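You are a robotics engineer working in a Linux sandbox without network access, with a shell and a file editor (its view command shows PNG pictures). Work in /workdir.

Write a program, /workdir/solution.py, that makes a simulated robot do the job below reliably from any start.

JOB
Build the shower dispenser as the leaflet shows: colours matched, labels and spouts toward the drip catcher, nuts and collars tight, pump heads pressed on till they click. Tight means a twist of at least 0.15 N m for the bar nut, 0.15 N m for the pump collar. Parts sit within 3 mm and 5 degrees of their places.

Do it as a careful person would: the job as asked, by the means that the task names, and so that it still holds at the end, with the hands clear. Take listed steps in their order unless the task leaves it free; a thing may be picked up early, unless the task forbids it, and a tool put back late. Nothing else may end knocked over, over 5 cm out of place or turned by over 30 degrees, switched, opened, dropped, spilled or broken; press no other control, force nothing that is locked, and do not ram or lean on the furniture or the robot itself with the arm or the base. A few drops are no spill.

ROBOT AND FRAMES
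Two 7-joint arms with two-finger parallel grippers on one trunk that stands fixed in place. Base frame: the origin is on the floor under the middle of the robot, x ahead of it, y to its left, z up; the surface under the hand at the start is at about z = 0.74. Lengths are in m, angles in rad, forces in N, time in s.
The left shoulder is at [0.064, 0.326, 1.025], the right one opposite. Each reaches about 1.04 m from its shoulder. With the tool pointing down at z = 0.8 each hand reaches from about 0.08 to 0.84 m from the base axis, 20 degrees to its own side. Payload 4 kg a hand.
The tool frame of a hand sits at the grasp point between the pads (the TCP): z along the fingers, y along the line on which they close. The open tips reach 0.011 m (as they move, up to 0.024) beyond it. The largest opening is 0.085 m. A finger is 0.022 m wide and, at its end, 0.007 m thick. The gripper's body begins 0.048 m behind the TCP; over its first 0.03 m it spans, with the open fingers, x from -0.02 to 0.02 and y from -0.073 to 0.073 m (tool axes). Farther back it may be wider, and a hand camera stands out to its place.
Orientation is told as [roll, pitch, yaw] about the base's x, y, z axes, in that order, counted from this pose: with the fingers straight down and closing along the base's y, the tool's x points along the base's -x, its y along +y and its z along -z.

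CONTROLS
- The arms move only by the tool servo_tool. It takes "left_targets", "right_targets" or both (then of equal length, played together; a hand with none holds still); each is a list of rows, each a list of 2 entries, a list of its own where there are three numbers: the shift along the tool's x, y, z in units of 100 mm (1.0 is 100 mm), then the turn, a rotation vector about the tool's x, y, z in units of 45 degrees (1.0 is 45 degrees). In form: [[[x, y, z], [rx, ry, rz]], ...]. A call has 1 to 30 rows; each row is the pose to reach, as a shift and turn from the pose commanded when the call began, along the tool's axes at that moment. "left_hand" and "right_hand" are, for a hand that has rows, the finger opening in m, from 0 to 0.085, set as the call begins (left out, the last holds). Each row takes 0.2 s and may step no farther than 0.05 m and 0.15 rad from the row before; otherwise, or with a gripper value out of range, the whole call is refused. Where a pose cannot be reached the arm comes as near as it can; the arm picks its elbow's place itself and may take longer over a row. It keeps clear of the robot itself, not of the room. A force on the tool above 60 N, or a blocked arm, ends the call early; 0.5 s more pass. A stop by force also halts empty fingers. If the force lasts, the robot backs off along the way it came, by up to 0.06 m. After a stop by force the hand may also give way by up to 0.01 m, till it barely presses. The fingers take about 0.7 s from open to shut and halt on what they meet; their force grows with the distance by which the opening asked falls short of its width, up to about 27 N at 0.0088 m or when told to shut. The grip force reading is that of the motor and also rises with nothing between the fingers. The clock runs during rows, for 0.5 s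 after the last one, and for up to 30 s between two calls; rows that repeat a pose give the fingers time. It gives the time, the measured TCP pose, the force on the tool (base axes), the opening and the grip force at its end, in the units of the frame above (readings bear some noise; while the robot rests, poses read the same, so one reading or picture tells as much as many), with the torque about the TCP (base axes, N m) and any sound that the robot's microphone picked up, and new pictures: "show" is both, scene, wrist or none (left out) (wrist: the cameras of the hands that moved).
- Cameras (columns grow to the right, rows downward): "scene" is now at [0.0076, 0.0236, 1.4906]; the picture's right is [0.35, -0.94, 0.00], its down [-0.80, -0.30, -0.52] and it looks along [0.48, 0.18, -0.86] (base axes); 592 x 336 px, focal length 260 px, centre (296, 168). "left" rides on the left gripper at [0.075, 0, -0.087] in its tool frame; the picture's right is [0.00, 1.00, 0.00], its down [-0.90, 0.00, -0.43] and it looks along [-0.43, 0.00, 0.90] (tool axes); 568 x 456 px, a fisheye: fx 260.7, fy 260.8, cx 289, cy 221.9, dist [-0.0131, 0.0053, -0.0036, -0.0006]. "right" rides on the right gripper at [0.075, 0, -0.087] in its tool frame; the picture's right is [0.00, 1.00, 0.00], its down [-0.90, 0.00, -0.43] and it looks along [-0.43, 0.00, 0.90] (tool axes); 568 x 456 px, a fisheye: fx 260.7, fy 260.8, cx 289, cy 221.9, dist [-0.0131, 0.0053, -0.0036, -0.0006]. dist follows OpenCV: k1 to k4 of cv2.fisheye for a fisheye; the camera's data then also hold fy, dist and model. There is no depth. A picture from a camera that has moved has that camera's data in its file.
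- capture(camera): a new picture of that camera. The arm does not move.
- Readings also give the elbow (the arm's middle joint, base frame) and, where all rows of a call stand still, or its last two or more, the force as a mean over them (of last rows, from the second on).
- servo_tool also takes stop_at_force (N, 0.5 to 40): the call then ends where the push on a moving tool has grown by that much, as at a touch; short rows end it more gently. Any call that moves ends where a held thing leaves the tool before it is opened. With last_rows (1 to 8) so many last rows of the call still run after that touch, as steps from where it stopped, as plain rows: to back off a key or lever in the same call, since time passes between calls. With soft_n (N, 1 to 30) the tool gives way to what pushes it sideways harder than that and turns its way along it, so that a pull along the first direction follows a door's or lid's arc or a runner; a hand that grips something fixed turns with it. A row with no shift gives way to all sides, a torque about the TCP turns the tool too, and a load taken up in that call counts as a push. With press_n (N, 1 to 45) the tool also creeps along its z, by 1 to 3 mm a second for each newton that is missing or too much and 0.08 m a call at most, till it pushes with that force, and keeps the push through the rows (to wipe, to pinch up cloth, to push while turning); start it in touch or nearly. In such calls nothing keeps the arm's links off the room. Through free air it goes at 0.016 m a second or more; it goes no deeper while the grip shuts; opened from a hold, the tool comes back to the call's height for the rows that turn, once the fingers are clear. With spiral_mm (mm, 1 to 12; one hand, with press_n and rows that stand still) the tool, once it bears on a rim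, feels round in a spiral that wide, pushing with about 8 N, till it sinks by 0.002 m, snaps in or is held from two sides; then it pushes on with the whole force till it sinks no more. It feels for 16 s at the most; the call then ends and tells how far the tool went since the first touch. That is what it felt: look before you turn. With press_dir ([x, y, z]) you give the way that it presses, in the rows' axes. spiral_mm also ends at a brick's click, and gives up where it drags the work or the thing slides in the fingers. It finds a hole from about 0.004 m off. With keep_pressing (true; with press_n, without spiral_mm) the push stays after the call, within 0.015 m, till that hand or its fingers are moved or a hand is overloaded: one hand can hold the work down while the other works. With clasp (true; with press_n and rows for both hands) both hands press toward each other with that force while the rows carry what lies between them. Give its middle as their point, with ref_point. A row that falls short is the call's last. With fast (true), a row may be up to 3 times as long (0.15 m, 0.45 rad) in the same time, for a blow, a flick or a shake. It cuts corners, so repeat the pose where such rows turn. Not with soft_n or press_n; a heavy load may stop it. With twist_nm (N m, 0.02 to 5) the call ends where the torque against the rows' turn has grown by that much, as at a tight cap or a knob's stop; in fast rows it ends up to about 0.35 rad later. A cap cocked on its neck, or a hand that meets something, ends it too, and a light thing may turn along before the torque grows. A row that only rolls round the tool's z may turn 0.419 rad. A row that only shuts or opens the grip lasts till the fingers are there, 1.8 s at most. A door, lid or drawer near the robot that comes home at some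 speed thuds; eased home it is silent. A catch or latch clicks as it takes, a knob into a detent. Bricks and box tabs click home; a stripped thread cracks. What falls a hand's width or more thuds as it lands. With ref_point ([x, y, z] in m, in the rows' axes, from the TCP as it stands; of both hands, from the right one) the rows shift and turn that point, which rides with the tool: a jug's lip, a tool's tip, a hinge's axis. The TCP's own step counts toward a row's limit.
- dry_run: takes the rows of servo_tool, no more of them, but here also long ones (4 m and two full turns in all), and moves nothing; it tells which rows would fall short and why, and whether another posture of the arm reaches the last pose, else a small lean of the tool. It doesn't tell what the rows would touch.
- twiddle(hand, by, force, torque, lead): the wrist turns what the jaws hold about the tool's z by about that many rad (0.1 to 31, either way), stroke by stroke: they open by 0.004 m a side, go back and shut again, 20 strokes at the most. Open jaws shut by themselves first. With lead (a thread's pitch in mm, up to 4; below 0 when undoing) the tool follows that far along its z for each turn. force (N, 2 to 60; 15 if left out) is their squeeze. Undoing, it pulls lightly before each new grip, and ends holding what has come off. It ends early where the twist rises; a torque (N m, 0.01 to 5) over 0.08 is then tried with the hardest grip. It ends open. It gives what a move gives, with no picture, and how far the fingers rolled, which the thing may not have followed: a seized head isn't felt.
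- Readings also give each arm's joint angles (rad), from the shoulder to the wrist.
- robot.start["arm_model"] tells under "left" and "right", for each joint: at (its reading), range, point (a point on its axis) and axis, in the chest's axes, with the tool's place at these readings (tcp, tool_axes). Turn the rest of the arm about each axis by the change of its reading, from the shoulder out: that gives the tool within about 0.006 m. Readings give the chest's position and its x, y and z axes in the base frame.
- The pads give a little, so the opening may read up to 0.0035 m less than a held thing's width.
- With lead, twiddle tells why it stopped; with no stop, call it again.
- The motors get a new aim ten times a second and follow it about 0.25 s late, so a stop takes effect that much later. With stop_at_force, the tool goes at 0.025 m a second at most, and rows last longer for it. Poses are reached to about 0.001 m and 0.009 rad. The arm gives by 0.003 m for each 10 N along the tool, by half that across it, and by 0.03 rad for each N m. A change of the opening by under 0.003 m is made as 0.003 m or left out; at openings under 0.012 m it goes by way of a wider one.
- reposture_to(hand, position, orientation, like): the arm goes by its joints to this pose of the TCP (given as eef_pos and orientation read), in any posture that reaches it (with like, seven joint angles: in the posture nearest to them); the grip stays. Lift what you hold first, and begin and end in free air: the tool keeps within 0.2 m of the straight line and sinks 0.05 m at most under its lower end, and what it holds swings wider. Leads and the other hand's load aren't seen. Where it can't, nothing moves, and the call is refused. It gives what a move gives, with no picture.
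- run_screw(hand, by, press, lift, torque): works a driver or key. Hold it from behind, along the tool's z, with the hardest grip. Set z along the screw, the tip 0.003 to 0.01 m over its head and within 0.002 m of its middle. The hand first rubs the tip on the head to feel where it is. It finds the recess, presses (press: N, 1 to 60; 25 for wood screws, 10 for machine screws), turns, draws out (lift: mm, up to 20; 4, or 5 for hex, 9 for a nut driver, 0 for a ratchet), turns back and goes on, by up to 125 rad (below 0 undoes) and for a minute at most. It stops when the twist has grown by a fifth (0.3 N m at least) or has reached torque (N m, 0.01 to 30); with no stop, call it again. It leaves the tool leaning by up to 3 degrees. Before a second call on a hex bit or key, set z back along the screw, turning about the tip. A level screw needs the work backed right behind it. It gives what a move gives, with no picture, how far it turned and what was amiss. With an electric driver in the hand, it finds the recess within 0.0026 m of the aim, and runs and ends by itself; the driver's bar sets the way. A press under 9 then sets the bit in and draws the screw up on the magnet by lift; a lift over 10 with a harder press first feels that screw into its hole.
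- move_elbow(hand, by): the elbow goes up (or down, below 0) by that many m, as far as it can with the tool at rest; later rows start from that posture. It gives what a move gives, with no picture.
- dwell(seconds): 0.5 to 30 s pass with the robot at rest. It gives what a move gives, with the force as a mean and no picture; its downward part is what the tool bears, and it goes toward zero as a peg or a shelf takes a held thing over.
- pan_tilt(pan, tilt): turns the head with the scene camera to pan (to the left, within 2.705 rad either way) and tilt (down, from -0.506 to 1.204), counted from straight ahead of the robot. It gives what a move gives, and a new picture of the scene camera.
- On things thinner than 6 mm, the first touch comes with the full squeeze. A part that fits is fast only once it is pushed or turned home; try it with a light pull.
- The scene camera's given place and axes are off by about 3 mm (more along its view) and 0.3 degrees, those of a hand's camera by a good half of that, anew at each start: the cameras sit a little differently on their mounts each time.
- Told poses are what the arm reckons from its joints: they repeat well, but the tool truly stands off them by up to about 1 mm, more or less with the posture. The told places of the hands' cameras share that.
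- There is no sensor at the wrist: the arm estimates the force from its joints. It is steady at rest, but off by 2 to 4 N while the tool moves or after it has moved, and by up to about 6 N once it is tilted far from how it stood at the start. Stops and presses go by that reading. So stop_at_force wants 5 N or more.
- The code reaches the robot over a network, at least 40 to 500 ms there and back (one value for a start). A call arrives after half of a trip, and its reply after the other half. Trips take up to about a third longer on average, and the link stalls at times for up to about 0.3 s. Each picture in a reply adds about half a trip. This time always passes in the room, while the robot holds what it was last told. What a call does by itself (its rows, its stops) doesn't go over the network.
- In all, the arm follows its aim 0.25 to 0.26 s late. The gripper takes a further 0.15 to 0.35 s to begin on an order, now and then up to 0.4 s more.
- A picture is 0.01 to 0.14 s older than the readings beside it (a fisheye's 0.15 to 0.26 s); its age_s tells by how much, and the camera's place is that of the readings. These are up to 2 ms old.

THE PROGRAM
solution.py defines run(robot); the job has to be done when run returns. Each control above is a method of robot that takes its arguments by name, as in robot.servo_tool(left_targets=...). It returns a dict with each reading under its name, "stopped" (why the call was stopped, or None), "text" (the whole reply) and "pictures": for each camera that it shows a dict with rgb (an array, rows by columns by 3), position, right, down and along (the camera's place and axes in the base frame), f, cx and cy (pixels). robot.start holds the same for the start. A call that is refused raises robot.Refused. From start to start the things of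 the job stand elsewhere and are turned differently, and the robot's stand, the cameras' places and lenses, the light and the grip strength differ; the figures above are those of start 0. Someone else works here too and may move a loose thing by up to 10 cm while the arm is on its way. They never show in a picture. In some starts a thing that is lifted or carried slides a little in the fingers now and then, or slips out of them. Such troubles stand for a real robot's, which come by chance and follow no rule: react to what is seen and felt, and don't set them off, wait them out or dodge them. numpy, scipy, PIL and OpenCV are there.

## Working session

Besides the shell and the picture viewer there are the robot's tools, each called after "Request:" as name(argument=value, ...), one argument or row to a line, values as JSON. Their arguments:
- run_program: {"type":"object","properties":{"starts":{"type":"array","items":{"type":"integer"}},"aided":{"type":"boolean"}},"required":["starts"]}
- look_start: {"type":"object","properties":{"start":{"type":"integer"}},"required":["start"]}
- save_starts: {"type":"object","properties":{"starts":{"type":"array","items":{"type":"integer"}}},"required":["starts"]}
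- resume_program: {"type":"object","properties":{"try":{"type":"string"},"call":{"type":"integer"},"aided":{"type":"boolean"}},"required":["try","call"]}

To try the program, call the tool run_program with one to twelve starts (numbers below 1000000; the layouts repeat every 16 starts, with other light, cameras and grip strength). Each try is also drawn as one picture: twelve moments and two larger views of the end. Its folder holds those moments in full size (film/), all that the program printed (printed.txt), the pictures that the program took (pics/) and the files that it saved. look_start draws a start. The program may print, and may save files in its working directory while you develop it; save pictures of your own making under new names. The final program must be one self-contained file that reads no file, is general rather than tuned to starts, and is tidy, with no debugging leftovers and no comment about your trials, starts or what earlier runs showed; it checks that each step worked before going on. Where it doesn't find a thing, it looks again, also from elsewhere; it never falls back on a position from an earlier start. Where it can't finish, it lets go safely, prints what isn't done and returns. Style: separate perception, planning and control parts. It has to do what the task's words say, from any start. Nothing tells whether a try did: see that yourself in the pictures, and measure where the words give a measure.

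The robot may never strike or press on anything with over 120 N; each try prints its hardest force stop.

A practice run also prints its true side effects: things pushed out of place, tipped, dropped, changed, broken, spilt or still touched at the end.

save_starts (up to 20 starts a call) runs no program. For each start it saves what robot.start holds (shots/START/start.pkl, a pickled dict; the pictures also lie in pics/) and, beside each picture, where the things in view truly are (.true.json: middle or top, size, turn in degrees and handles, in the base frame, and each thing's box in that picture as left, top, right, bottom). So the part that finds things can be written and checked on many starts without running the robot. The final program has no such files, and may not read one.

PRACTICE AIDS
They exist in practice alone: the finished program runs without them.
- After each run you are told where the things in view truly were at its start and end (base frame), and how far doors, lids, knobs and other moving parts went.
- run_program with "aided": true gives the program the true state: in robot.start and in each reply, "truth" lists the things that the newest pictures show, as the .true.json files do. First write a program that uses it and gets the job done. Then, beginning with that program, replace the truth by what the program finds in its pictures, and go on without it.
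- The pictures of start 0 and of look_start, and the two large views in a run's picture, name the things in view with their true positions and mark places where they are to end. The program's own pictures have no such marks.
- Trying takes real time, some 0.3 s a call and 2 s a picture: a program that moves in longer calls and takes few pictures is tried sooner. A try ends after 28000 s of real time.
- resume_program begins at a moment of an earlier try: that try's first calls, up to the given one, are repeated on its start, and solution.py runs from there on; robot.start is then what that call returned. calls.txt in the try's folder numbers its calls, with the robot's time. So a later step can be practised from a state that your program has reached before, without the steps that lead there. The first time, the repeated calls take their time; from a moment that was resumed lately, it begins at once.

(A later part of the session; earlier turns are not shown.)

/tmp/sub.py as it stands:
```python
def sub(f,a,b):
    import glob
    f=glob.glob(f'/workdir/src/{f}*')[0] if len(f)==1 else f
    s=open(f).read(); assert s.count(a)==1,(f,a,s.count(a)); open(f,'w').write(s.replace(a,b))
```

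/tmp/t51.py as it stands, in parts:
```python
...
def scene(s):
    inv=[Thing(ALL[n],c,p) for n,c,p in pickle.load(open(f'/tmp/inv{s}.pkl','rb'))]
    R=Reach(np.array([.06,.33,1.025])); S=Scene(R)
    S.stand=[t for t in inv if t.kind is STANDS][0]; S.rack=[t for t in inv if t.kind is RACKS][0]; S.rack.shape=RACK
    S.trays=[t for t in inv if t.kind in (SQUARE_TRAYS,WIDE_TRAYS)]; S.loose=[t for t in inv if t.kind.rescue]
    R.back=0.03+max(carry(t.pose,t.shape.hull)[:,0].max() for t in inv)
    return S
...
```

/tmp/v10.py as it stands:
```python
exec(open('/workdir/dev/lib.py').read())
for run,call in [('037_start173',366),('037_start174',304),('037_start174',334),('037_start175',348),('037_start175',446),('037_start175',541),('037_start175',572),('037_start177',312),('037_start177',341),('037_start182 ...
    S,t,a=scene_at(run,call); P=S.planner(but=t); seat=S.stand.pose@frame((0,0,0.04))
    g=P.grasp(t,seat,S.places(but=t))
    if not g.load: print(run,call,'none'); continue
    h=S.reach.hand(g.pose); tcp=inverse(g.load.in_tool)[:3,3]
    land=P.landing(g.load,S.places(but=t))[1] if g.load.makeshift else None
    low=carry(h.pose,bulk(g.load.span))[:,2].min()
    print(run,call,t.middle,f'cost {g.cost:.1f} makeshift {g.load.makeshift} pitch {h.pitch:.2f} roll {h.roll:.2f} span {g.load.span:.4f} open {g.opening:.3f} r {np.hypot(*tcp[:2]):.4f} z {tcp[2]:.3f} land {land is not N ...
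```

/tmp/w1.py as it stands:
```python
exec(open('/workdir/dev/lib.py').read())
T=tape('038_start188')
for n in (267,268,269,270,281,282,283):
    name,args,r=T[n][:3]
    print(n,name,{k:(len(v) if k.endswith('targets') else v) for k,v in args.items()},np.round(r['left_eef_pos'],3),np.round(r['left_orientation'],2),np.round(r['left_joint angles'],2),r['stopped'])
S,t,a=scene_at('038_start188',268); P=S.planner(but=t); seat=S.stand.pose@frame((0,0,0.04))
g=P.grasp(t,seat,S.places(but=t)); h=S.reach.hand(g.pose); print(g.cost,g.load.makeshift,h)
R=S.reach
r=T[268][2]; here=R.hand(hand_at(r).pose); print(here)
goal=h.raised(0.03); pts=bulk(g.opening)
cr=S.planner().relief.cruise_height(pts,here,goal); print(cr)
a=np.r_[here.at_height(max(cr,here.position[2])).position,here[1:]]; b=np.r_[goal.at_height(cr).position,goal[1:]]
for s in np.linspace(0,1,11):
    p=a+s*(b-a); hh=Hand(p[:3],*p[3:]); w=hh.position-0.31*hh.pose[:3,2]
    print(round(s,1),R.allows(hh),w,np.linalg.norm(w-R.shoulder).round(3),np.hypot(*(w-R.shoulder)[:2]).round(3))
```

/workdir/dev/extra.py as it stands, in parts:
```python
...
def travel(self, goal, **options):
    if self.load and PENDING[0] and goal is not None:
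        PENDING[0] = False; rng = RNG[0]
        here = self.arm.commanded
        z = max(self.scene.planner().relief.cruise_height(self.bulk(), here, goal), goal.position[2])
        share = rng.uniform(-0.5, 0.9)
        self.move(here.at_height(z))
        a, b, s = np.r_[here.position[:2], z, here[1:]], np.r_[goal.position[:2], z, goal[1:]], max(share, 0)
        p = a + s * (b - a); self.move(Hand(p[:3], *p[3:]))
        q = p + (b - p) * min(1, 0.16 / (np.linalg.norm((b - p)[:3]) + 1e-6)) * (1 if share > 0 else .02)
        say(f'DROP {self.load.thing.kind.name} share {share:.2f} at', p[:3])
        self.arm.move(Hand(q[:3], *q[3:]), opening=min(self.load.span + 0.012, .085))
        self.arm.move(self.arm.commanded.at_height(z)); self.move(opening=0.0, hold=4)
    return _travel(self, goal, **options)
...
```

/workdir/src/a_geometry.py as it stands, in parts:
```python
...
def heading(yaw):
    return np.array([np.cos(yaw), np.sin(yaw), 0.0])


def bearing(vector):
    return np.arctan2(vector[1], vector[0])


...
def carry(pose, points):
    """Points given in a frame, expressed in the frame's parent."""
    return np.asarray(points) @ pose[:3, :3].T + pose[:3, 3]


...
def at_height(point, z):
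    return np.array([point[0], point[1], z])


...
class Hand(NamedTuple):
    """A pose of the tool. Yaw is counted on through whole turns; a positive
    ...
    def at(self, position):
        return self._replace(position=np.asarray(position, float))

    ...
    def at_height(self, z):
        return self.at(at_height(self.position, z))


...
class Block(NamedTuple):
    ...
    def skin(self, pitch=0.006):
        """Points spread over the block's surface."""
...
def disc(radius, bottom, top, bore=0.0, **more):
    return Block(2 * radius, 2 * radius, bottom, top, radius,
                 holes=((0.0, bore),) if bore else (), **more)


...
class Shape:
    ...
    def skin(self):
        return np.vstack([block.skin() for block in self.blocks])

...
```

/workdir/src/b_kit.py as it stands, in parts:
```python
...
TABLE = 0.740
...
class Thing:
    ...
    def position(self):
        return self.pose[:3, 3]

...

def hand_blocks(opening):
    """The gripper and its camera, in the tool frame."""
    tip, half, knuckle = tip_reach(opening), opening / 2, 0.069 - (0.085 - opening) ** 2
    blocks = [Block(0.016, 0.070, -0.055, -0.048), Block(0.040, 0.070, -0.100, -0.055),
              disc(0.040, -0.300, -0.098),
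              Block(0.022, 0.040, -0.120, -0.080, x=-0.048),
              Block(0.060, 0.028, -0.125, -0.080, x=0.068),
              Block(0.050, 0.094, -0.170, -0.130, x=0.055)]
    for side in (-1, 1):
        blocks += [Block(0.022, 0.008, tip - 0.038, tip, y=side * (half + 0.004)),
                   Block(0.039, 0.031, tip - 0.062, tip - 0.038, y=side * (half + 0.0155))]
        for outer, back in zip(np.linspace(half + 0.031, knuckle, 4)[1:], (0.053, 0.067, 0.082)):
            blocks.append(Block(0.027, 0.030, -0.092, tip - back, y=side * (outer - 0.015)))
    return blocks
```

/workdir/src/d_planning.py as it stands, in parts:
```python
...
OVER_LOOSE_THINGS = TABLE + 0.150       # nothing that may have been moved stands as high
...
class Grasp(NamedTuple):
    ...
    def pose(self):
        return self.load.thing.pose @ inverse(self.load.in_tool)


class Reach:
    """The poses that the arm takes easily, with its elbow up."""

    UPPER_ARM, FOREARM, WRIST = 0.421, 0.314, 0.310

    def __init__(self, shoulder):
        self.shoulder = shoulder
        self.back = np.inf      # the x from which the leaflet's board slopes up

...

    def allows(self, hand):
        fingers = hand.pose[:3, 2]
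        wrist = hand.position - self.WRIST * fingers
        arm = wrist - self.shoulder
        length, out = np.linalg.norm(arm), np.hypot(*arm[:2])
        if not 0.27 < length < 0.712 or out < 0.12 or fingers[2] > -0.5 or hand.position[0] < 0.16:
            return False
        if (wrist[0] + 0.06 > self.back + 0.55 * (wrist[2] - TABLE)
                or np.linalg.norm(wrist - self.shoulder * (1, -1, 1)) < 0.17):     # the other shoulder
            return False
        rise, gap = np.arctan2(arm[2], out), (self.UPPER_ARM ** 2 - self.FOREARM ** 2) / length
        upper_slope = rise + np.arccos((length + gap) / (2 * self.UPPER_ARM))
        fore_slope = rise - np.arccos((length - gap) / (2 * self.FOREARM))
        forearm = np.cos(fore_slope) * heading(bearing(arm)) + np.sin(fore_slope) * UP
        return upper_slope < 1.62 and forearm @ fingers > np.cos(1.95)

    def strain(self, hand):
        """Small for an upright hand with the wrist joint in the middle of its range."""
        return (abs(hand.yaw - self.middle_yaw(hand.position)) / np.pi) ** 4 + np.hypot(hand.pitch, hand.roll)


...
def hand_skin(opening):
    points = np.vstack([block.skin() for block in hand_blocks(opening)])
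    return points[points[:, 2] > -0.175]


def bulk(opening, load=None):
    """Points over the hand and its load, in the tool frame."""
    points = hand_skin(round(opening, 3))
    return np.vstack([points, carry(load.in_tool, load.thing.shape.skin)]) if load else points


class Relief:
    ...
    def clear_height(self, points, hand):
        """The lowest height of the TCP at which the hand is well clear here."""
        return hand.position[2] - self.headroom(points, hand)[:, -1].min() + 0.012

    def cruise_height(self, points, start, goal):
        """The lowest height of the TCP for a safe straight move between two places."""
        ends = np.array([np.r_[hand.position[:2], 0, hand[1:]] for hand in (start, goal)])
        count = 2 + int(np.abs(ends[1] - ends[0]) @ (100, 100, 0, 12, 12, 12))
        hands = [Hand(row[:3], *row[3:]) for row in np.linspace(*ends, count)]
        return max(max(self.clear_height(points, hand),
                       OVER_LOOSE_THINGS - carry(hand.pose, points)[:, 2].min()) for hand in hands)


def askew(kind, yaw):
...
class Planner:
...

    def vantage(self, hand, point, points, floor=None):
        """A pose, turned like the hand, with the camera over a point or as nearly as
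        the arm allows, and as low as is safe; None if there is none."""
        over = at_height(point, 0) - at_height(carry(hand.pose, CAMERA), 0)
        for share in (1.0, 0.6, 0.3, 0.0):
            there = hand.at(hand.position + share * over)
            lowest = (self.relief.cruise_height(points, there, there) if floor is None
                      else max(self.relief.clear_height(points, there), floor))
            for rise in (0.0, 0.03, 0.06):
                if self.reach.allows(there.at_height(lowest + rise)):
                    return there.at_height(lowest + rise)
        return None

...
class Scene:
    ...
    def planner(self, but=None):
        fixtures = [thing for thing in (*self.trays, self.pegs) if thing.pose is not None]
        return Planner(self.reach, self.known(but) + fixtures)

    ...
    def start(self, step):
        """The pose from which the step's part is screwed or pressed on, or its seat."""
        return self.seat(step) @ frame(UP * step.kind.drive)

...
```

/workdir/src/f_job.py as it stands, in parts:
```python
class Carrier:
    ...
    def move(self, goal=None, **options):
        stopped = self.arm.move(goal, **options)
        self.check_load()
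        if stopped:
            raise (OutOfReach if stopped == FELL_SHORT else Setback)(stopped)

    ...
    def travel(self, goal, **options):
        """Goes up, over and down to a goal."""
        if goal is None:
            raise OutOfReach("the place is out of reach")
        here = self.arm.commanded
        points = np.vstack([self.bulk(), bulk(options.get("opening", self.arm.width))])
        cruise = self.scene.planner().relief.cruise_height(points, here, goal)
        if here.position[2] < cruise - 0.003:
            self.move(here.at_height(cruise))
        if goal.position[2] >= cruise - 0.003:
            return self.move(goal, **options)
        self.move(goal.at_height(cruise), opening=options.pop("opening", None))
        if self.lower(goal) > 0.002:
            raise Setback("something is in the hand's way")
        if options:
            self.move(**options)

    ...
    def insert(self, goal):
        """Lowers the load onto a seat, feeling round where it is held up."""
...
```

```bash
cd /workdir; rm -rf old/src12; cp -r src old/src12; cat > /tmp/e1.py <<'E'
import sys; sys.path.insert(0,'/workdir/dev')
from sub import sub
sub('b', '''              disc(0.040, -0.300, -0.098),
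''','''              disc(0.040, -0.175, -0.098),
''')
sub('b', '''def hand_blocks(opening):''','''WRIST_BLOCKS = [disc(0.040, -0.250, -0.175), disc(0.056, -0.365, -0.250)]     # in the tool frame


def hand_blocks(opening):''')
sub('d', '''    points = np.vstack([block.skin() for block in hand_blocks(opening)])
    return points[points[:, 2] > -0.175]
''','''    return np.vstack([*(block.skin() for block in hand_blocks(opening)),
                      *(block.skin(0.014) for block in WRIST_BLOCKS)])
''')
sub('d', '''    def allows(self, hand):
        fingers = hand.pose[:3, 2]
        wrist = hand.position - self.WRIST * fingers
        arm = wrist - self.shoulder
''','''    def wrist(self, hand):
        return hand.position - self.WRIST * hand.pose[:3, 2]

    def allows(self, hand):
        fingers, wrist = hand.pose[:3, 2], self.wrist(hand)
        arm, chest = wrist - self.shoulder, np.clip(wrist, self.shoulder * (1, -1, 1), self.shoulder)
''')
sub('d', '''        if (wrist[0] + 0.06 > self.back + 0.55 * (wrist[2] - TABLE)
                or np.linalg.norm(wrist - self.shoulder * (1, -1, 1)) < 0.17):     # the other shoulder
''','''        if wrist[0] + 0.06 > self.back + 0.55 * (wrist[2] - TABLE) or np.linalg.norm(wrist - chest) < 0.17:
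''')
sub('d', '''    def strain(self, hand):''','''    def detour(self, start, goal):
        """A pose to go by if the straight way would fold the arm too tightly, or else None."""
        for hand in sorted(straight_way(start, goal)[1:-1],
                           key=lambda hand: np.linalg.norm(self.wrist(hand) - self.shoulder))[:1]:
            arm = self.wrist(hand) - self.shoulder
            if np.linalg.norm(arm) < 0.255:
                return hand.at(hand.position + 0.13 * heading(bearing(arm)))
        return None

    def strain(self, hand):''')
sub('d', '''        ends = np.array([np.r_[hand.position[:2], 0, hand[1:]] for hand in (start, goal)])
        count = 2 + int(np.abs(ends[1] - ends[0]) @ (100, 100, 0, 12, 12, 12))
        hands = [Hand(row[:3], *row[3:]) for row in np.linspace(*ends, count)]
        return max(max(self.clear_height(points, hand),
                       OVER_LOOSE_THINGS - carry(hand.pose, points)[:, 2].min()) for hand in hands)
''','''        return max(max(self.clear_height(points, hand),
                       OVER_LOOSE_THINGS - carry(hand.pose, points)[:, 2].min())
                   for hand in straight_way(start.at_height(0), goal.at_height(0)))
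''')
sub('d', '''class Reach:''','''def straight_way(start, goal):
    """Hands at short steps from one to another."""
    ends = np.array([np.r_[hand.position, hand[1:]] for hand in (start, goal)])
    count = 2 + int(np.abs(ends[1] - ends[0]) @ (100, 100, 0, 12, 12, 12))
    return [Hand(row[:3], *row[3:]) for row in np.linspace(*ends, count)]


class Reach:''')
sub('d', '''    def vantage(self, hand, point, points, floor=None):''','''    def route(self, points, start, goal):
        """The poses to go by, up and over; the last is the goal or lies straight above it."""
        def lifted(hand):
            return hand if hand.position[2] >= cruise - 0.003 else hand.at_height(cruise)

        cruise = self.relief.cruise_height(points, start, goal)
        way, via = [start, goal], self.reach.detour(lifted(start), lifted(goal))
        if via:
            way.insert(1, via)
            cruise = max(self.relief.cruise_height(points, via, end) for end in (start, goal))
        return [lifted(hand) for hand in way[lifted(start) is start:]]

    def vantage(self, hand, point, points, floor=None):''')
sub('f', '''        here = self.arm.commanded
        points = np.vstack([self.bulk(), bulk(options.get("opening", self.arm.width))])
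        cruise = self.scene.planner().relief.cruise_height(points, here, goal)
        if here.position[2] < cruise - 0.003:
            self.move(here.at_height(cruise))
        if goal.position[2] >= cruise - 0.003:
            return self.move(goal, **options)
        self.move(goal.at_height(cruise), opening=options.pop("opening", None))
''','''        points = np.vstack([self.bulk(), bulk(options.get("opening", self.arm.width))])
        *way, last = self.scene.planner().route(points, self.arm.commanded, goal)
        for hand in way:
            self.move(hand)
        if last is goal:
            return self.move(goal, **options)
        self.move(last, opening=options.pop("opening", None))
''')
E
python3 /tmp/e1.py; cat dev/sub.py; export OMP_NUM_THREADS=1 OPENBLAS_NUM_THREADS=1; dev/py /tmp/w1.py | tail -15; dev/py /tmp/v10.py
```

```text
def sub(f,a,b):
    import glob
    f=glob.glob(f'/workdir/src/{f}*')[0] if len(f)==1 else f
    s=open(f).read(); assert s.count(a)==1,(f,a,s.count(a)); open(f,'w').write(s.replace(a,b))
283 servo_tool {'left_targets': 5} [0.225 0.296 1.1  ] [-0.    0.14 -2.93] [-0.57 -0.53 -0.37  2.   -0.18  1.5   0.03] None
22.37986825495106 True Hand(position=array([0.2717, 0.2453, 0.768 ]), yaw=np.float64(0.769903219184326), pitch=np.float64(0.29999999999998794), roll=np.float64(2.9055701577376645e-07))
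Hand(position=array([0.219 , 0.3271, 0.915 ]), yaw=np.float64(3.122), pitch=np.float64(-0.14800000000000002), roll=np.float64(0.0))
0.9152346000276967
0.0 True [0.2647 0.3262 1.2218] 0.284 0.205
0.1 False [0.2552 0.3109 1.2236] 0.279 0.196
0.2 False [0.2455 0.3022 1.2247] 0.274 0.188
0.3 False [0.238  0.2998 1.2252] 0.27 0.181
0.4 False [0.2345 0.3023 1.2251] 0.267 0.177
0.5 False [0.2367 0.3081 1.2243] 0.267 0.178
0.6 False [0.2454 0.315  1.223 ] 0.272 0.186
0.7 True [0.2607 0.3207 1.221 ] 0.281 0.201
0.8 True [0.2822 0.3229 1.2184] 0.295 0.222
0.9 True [0.3084 0.3195 1.2152] 0.313 0.249
1.0 True [0.3375 0.3091 1.2114] 0.335 0.278
037_start173 366 [0.3463 0.1849 0.7486] cost 21.4 makeshift True pitch -0.00 roll -0.00 span 0.0124 open 0.032 r 0.0176 z 0.122 land [0.5042 0.563  0.7573] tray [0.4293 0.5204]
037_start174 304 [0.3859 0.1745 0.7729] cost 24.9 makeshift True pitch 0.26 roll -0.54 span 0.0054 open 0.025 r 0.0220 z 0.035 land [0.4623 0.6173 0.7575] tray [0.3893 0.5716]
037_start174 334 [0.341  0.7797 0.7488] cost 21.5 makeshift True pitch 0.00 roll 0.00 span 0.0124 open 0.032 r 0.0194 z 0.122 land [0.4623 0.6173 0.7573] tray [0.3893 0.5716]
037_start175 348 [0.5066 0.3533 0.7501] cost 21.5 makeshift True pitch 0.00 roll -0.00 span 0.0124 open 0.032 r 0.0191 z 0.122 land [0.6016 0.6294 0.7573] tray [0.5308 0.5409]
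037_start175 446 [0.5058 0.3248 0.7499] cost 21.4 makeshift True pitch 0.00 roll -0.00 span 0.0124 open 0.032 r 0.0177 z 0.122 land [0.6016 0.6294 0.7573] tray [0.5308 0.5409]
037_start175 541 [0.5584 0.6272 0.754 ] cost 1.6 makeshift False pitch 0.87 roll -0.01 span 0.0124 open 0.032 r 0.0074 z 0.131 land False tray [0.5308 0.5409]
037_start175 572 [0.5392 0.6148 0.7545] cost 2.7 makeshift False pitch 0.83 roll 0.39 span 0.0126 open 0.033 r 0.0120 z 0.132 land False tray [0.5308 0.5409]
037_start177 312 [0.2886 0.2056 0.7503] cost 22.2 makeshift True pitch 0.00 roll -0.00 span 0.0053 open 0.025 r 0.0213 z 0.057 land [0.5062 0.6673 0.7573] tray [0.433  0.6218]
037_start177 341 [0.3844 0.828  0.7501] cost 1.8 makeshift False pitch 0.87 roll 0.00 span 0.0124 open 0.032 r 0.0091 z 0.131 land False tray [0.433  0.6218]
037_start182 343 [0.312  0.1126 0.7474] cost 21.4 makeshift True pitch 0.00 roll 0.00 span 0.0124 open 0.032 r 0.0186 z 0.120 land [0.5073 0.6302 0.7573] tray [0.4835 0.5433]
037_start182 432 [0.5016 0.7555 0.7489] cost 1.6 makeshift False pitch 1.00 roll -0.00 span 0.0124 open 0.032 r 0.0082 z 0.132 land False tray [0.4835 0.5433]
031_start118 360 [0.5393 0.1846 0.7728] cost 22.5 makeshift True pitch 0.30 roll -0.01 span 0.0157 open 0.036 r 0.0171 z 0.084 land [0.5496 0.6352 0.7573] tray [0.4811 0.5448]
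```

```bash
cd /workdir; cat > /tmp/e2.py <<'E'
import sys; sys.path.insert(0,'/workdir/dev')
from sub import sub
sub('d', '''        for hand in sorted(straight_way(start, goal)[1:-1],
                           key=lambda hand: np.linalg.norm(self.wrist(hand) - self.shoulder))[:1]:
            arm = self.wrist(hand) - self.shoulder
            if np.linalg.norm(arm) < 0.255:
                return hand.at(hand.position + 0.13 * heading(bearing(arm)))
        return None
''','''        hands = straight_way(start, goal)
        arms = np.array([self.wrist(hand) for hand in hands]) - self.shoulder
        lengths = np.linalg.norm(arms, axis=1)
        tightest = lengths.argmin()
        if lengths[tightest] > 0.255 or tightest in (0, len(hands) - 1):
            return None
        return hands[tightest].at(hands[tightest].position + 0.13 * heading(bearing(arms[tightest])))
''')
sub('d', '''        way, via = [start, goal], self.reach.detour(lifted(start), lifted(goal))
        if via:
            way.insert(1, via)
            cruise = max(self.relief.cruise_height(points, via, end) for end in (start, goal))
        return [lifted(hand) for hand in way[lifted(start) is start:]]
''','''        via = self.reach.detour(lifted(start), lifted(goal))
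        if via:
            cruise = max(self.relief.cruise_height(points, via, end) for end in (start, goal))
        way = [lifted(hand) for hand in (start, via, goal) if hand]
        return way[1:] if way[0] is start else way
''')
E
python3 /tmp/e2.py; cat src/a_geometry.py
```

```text
"""Builds the shower dispenser with the left arm, guided by its hand camera.

Sections: geometry, the kit, perception, planning, control, the job.
Lengths are in m, angles in rad, forces in N; poses are 4 x 4 matrices.
"""
from contextlib import suppress
from dataclasses import dataclass
from functools import cached_property, lru_cache
from itertools import product
from typing import NamedTuple

import cv2
import numpy as np
from scipy.fft import fft2, ifft2
from scipy.optimize import least_squares
from scipy.spatial.transform import Rotation

# =============================================================================
# Geometry
# =============================================================================

UP = np.array([0.0, 0.0, 1.0])
FINGERS_DOWN = np.diag([-1.0, 1.0, -1.0])
TURN = 2 * np.pi


def wrap(angle, period=TURN):
    return (angle + period / 2) % period - period / 2


def heading(yaw):
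    return np.array([np.cos(yaw), np.sin(yaw), 0.0])


def bearing(vector):
    return np.arctan2(vector[1], vector[0])


def turned(rotation_vector):
    return Rotation.from_rotvec(rotation_vector).as_matrix()


def turn_of(matrix):
    return Rotation.from_matrix(matrix).as_rotvec()


def frame(position=(0, 0, 0), axes=np.eye(3)):
    pose = np.eye(4)
    pose[:3, :3], pose[:3, 3] = axes, position
    return pose


def upright(position, yaw=0.0):
    return frame(position, turned(UP * yaw))


def inverse(pose):
    return np.linalg.inv(pose)


def carry(pose, points):
    """Points given in a frame, expressed in the frame's parent."""
    return np.asarray(points) @ pose[:3, :3].T + pose[:3, 3]


def nudged(pose, twist):
    """The pose shifted by twist[:3] and turned about its origin by twist[3:]."""
    return frame(pose[:3, 3] + twist[:3], turned(twist[3:]) @ pose[:3, :3])


def yaw_of(pose):
    return bearing(pose[:3, 0])


def tilt_of(pose):
    return np.arccos(np.clip(pose[2, 2], -1, 1))


def at_height(point, z):
    return np.array([point[0], point[1], z])


def spacing(a, b):
    """Horizontal distance between two points."""
    return np.hypot(a[0] - b[0], a[1] - b[1])


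class Hand(NamedTuple):
    """A pose of the tool. Yaw is counted on through whole turns; a positive
    pitch leans the wrist away from the camera's side, about the closing axis."""
    position: np.ndarray
    yaw: float
    pitch: float = 0.0
    roll: float = 0.0

    @property
    def pose(self):
        axes = Rotation.from_euler("xyz", [self.roll, self.pitch, self.yaw]).as_matrix()
        return frame(self.position, axes @ FINGERS_DOWN)

    def at(self, position):
        return self._replace(position=np.asarray(position, float))

    def raised(self, by):
        return self.at(self.position + UP * by)

    def at_height(self, z):
        return self.at(at_height(self.position, z))


def hand_of(pose, yaw_near):
    axes = pose[:3, :3] @ FINGERS_DOWN
    pitch, roll = -np.arcsin(np.clip(axes[2, 0], -1, 1)), np.arctan2(axes[2, 1], axes[2, 2])
    return Hand(pose[:3, 3], yaw_near + wrap(yaw_of(axes) - yaw_near), pitch, roll)


class Block(NamedTuple):
    """An upright prism with a rounded rectangle for its outline."""
    length: float
    width: float
    bottom: float
    top: float
    corner: float = 0.0
    x: float = 0.0
    y: float = 0.0
    holes: tuple = ()       # (offset along x, radius) of round holes through it
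    sharp: bool = True      # whether its edges show well in a picture

    def shifted(self, by):
        return self._replace(x=self.x + by[0], y=self.y + by[1],
                             bottom=self.bottom + by[2], top=self.top + by[2])

    def margin(self, points):
        """How far outside the outline the points lie, seen from above."""
        x, y = points[..., 0] - self.x, points[..., 1] - self.y
        a = np.abs(x) - self.length / 2 + self.corner
        b = np.abs(y) - self.width / 2 + self.corner
        side = (np.hypot(np.maximum(a, 0), np.maximum(b, 0))
                + np.minimum(np.maximum(a, b), 0) - self.corner)
        for offset, radius in self.holes:
            side = np.maximum(side, radius - np.hypot(x - offset, y))
        return side

    def skin(self, pitch=0.006):
        """Points spread over the block's surface."""
        sizes = np.array([self.length, self.width, self.top - self.bottom])
        axes = [np.linspace(-size / 2, size / 2, 2 + int(size / pitch)) for size in sizes]
        grid = np.stack(np.meshgrid(*axes), -1).reshape(-1, 3)
        points = grid + (self.x, self.y, (self.bottom + self.top) / 2)
        margin = self.margin(points)
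        outer = (margin > -pitch) | np.isclose(np.abs(grid[:, 2]), sizes[2] / 2)
        return np.vstack([points[outer & (margin < 0.001)], self.corners(2 + len(axes[2]) // 3)])

    def corners(self, levels=2):
        """Points whose hull is the block, with round corners as polygons."""
        angles = (np.arange(16) + 0.5) * TURN / 16
        c, s = np.cos(angles), np.sin(angles)
        x = self.x + np.sign(c) * (self.length / 2 - self.corner) + c * self.corner
        y = self.y + np.sign(s) * (self.width / 2 - self.corner) + s * self.corner
        heights = np.linspace(self.bottom, self.top, levels)
        return np.unique([(a, b, z) for a, b in zip(x, y) for z in heights], axis=0)

    def rim(self):
        """Edge samples round the top face and its holes."""
        a, b = self.length / 2 - self.corner, self.width / 2 - self.corner
        wall, pieces = self.top - self.bottom, []
        for k, (sx, sy) in enumerate(((1, 1), (-1, 1), (-1, -1), (1, -1))):
            centre = np.array([self.x + sx * a, self.y + sy * b, self.top])
            start = centre + self.corner * heading((k + 1) * TURN / 4)
            side = 2 * (b if k % 2 else a) * heading((k + 2) * TURN / 4)
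            pieces += [arc(centre, self.corner, wall, k * TURN / 4, TURN / 4),
                       segment(start, start + side, wall)]
        for offset, radius in self.holes:
            hole = arc([self.x + offset, self.y, self.top], radius, wall)
            hole[:, OUTWARD] *= -1
            pieces.append(hole)
        return np.vstack(pieces)


def disc(radius, bottom, top, bore=0.0, **more):
    return Block(2 * radius, 2 * radius, bottom, top, radius,
                 holes=((0.0, bore),) if bore else (), **more)


# An edge sample is a row: its point, the edge's direction, the direction away
# from the material, the height of the wall under it, the length it stands for.
POINT, ALONG, OUTWARD, WALL, SHARE = slice(0, 3), slice(3, 6), slice(6, 9), 9, 10


def arc(centre, radius, wall, start=0.0, sweep=TURN):
    count = int(np.ceil(radius * sweep / 0.0015))
    angles = start + (np.arange(count) + 0.5) * sweep / max(count, 1)
    rows = [[*(centre + radius * heading(a)), *heading(a + TURN / 4), *heading(a),
             wall, radius * sweep / count] for a in angles]
    return np.reshape(rows, (-1, 11))


def circles(z, *radii):
    return [arc([0, 0, z], radius, 0) for radius in radii]


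def segment(start, end, wall):
    """A straight edge with the material on its left."""
    run = np.subtract(end, start)
    length = np.linalg.norm(run)
    count = int(np.ceil(length / (0.002 if length < 0.06 else 0.004) - 1e-6))
    rows = [[*(start + run * (k + 0.5) / count), *run / length,
             *heading(bearing(run) - TURN / 4), wall, length / count] for k in range(count)]
    return np.reshape(rows, (-1, 11))


def flanks(x, y, bottom, top):
    """The two upright edges of an outline seen from the side of +x."""
    return np.vstack([segment([x, side * y, bottom], [x, side * y, top], 0) for side in (-1, 1)])


class Shape:
    """A rigid body: blocks for its bulk, edge samples for its look."""

    def __init__(self, blocks, edges=(), period=TURN):
        self.blocks = list(blocks)
        self.period = period    # the turn after which it looks the same; 0 if round
        self.top = max(block.top for block in self.blocks)
        self.hull = np.vstack([block.corners() for block in self.blocks])
        self.middle = (self.hull.min(axis=0) + self.hull.max(axis=0)) / 2
        self.radius = np.hypot(*self.hull[:, :2].T).max()
        self.drawn = list(edges)
        self.edges = np.vstack([np.zeros((0, 11)), *self.drawn,
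                                *(block.rim() for block in self.blocks if block.sharp)])
        self.edge_length = self.edges[:, SHARE].sum()

    def with_parts(self, parts):
        """This shape together with others, given as (shape, offset)."""
        blocks, edges = list(self.blocks), list(self.drawn)
        for shape, offset in parts:
            blocks += [block.shifted(offset) for block in shape.blocks]
            edges += [rows + np.r_[offset, np.zeros(8)] for rows in shape.drawn]
        return Shape(blocks, edges, self.period)

    def showing(self, *edges):
        """The same bulk with other edge samples."""
        return Shape([block._replace(sharp=False) for block in self.blocks], edges, self.period)

    @cached_property
    def skin(self):
        return np.vstack([block.skin() for block in self.blocks])

    @cached_property
    def outlined(self):
        """The same shape with every edge counted, also the faint ones."""
        return Shape([block._replace(sharp=True) for block in self.blocks], self.drawn)

    def look(self, eye, close=False):
        """The edge samples that an eye above can see, and how clearly each shows.
        Seen close up, the feet of the walls show well too."""
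        edges, sight = self.edges, eye - self.edges[:, POINT]
        feet = edges - np.outer(edges[:, WALL], np.r_[UP, np.zeros(8)])
        walled = np.sum(sight * edges[:, OUTWARD], axis=1) > 0
        normals = np.cross(sight, edges[:, ALONG])
        subtended = (walled * edges[:, WALL] * np.abs(normals[:, 2])
                     / np.linalg.norm(normals, axis=1) / np.linalg.norm(sight, axis=1))
        weights = np.r_[np.where(subtended > 0.002, 0.4, 1.0),
                        (subtended > 0.011) * (1.0 if close else 0.3 * (edges[:, WALL] < 0.02))]
        edges, shown = np.vstack([edges, feet]), weights > 0
        shown[shown] = self.shows(edges[shown, POINT], eye)
        return edges[shown], weights[shown]

    def shows(self, points, eye):
        """Which points of its surface the shape leaves in sight of an eye above."""
        rays = (eye - points) / np.maximum(eye[2] - points[:, 2:], 0.001)
        shown = np.ones(len(points), bool)
        for block in self.blocks:
            low = np.maximum(block.bottom - points[:, 2], 0.0005)
            high = block.top - points[:, 2]
            under = np.flatnonzero(shown & (high > low))
            rises = np.linspace(low[under], high[under], 2 + int((block.top - block.bottom) / 0.008))
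            on_the_way = points[under] + rises[..., None] * rays[under]
            shown[under] = block.margin(on_the_way).min(axis=0) > -0.0002
        return shown


def basin(length, width, depth, corner, wall=0.003):
    """An open box."""
    blocks = [Block(length, width, 0, wall, corner, sharp=False)]
    for side in (-0.5, 0.5):
        blocks += [Block(wall, width - corner, 0, depth, x=side * (length - wall), sharp=False),
                   Block(length - corner, wall, 0, depth, y=side * (width - wall), sharp=False)]
    return Shape(blocks, [Block(length, width, 0, depth, corner).rim()],
                 TURN / 4 if length == width else np.pi)


class Solid:
    """How a body looks from any side: the outline of its convex lumps, each the
    hull of some blocks, the rims on the faces that look up and down, and those
    that show only from straight below. A wall that hangs under a rim, told by a
    height below 0, shows only where it faces the eye."""

    def __init__(self, lumps, upper=(), lower=(), period=TURN, sunken=()):
        self.lumps = [np.vstack([block.corners() for block in lump]) for lump in lumps]
        self.rims = [(side, steep, rim) for side, steep, rims
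                     in ((1, 0.2, upper), (-1, 0.2, lower), (-1, 0.8, sunken)) for rim in rims]
        self.period, self.hull = period, np.vstack(self.lumps)
        self.middle = (self.hull.min(axis=0) + self.hull.max(axis=0)) / 2
        self.radius = np.linalg.norm(self.hull - self.middle, axis=1).max()
        self.edge_length = 4 * self.radius

    def look(self, eye, close=False):
        """The edge samples that an eye can see, and how clearly each shows."""
        axes = np.linalg.svd([self.middle - eye])[2]

        def flat(points):
            depth, *across = axes @ (points - eye).T
            return (across / depth).T

        def covered(points, lumps):
            inside = np.zeros(len(points), bool)
            for corners in (flat(outlines[k]) for k in lumps):
                sides, rays = np.roll(corners, -1, axis=0) - corners, flat(points)[:, None] - corners
                inside |= np.all(sides[:, 0] * rays[..., 1] > sides[:, 1] * rays[..., 0], axis=1)
            return inside

        outlines = [lump[cv2.convexHull(flat(lump).astype(np.float32), returnPoints=False)[:, 0]]
                    for lump in self.lumps]
        every, pieces = range(len(outlines)), []
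        for k, outline in enumerate(outlines):
            edges = polygon(outline)
            pieces.append((edges[~covered(edges[:, POINT], set(every) - {k})], 1.0))
        for side, steep, rim in self.rims:
            sight = (eye - rim[0, POINT]) / np.linalg.norm(eye - self.middle)
            if side * sight[2] > steep:
                nearer = [k for k in every if np.min(side * (self.lumps[k][:, 2] - rim[0, 2])) > -1e-4]
                facing = (rim[:, WALL] >= 0) | (rim[:, OUTWARD] @ sight > 0.15)
                pieces.append((rim[facing & ~covered(rim[:, POINT], nearer)], 0.7))
        return (np.vstack([edges for edges, _ in pieces]),
                np.concatenate([np.full(len(edges), weight) for edges, weight in pieces]))


def polygon(corners):
    """Edge samples all round a polygon in space."""
    runs = np.roll(corners, -1, axis=0) - corners
    lengths = np.linalg.norm(runs, axis=1)
    ends, count = np.cumsum(lengths), int(np.clip(lengths.sum() / 0.002, 8, 150))
    marks = (np.arange(count) + 0.5) * ends[-1] / count
    side = np.searchsorted(ends, marks)
    rows = np.zeros((count, 11))
    rows[:, ALONG], rows[:, SHARE] = runs[side] / lengths[side, None], ends[-1] / count
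    rows[:, POINT] = corners[side] + rows[:, ALONG] * (marks - (ends - lengths)[side])[:, None]
    return rows
```

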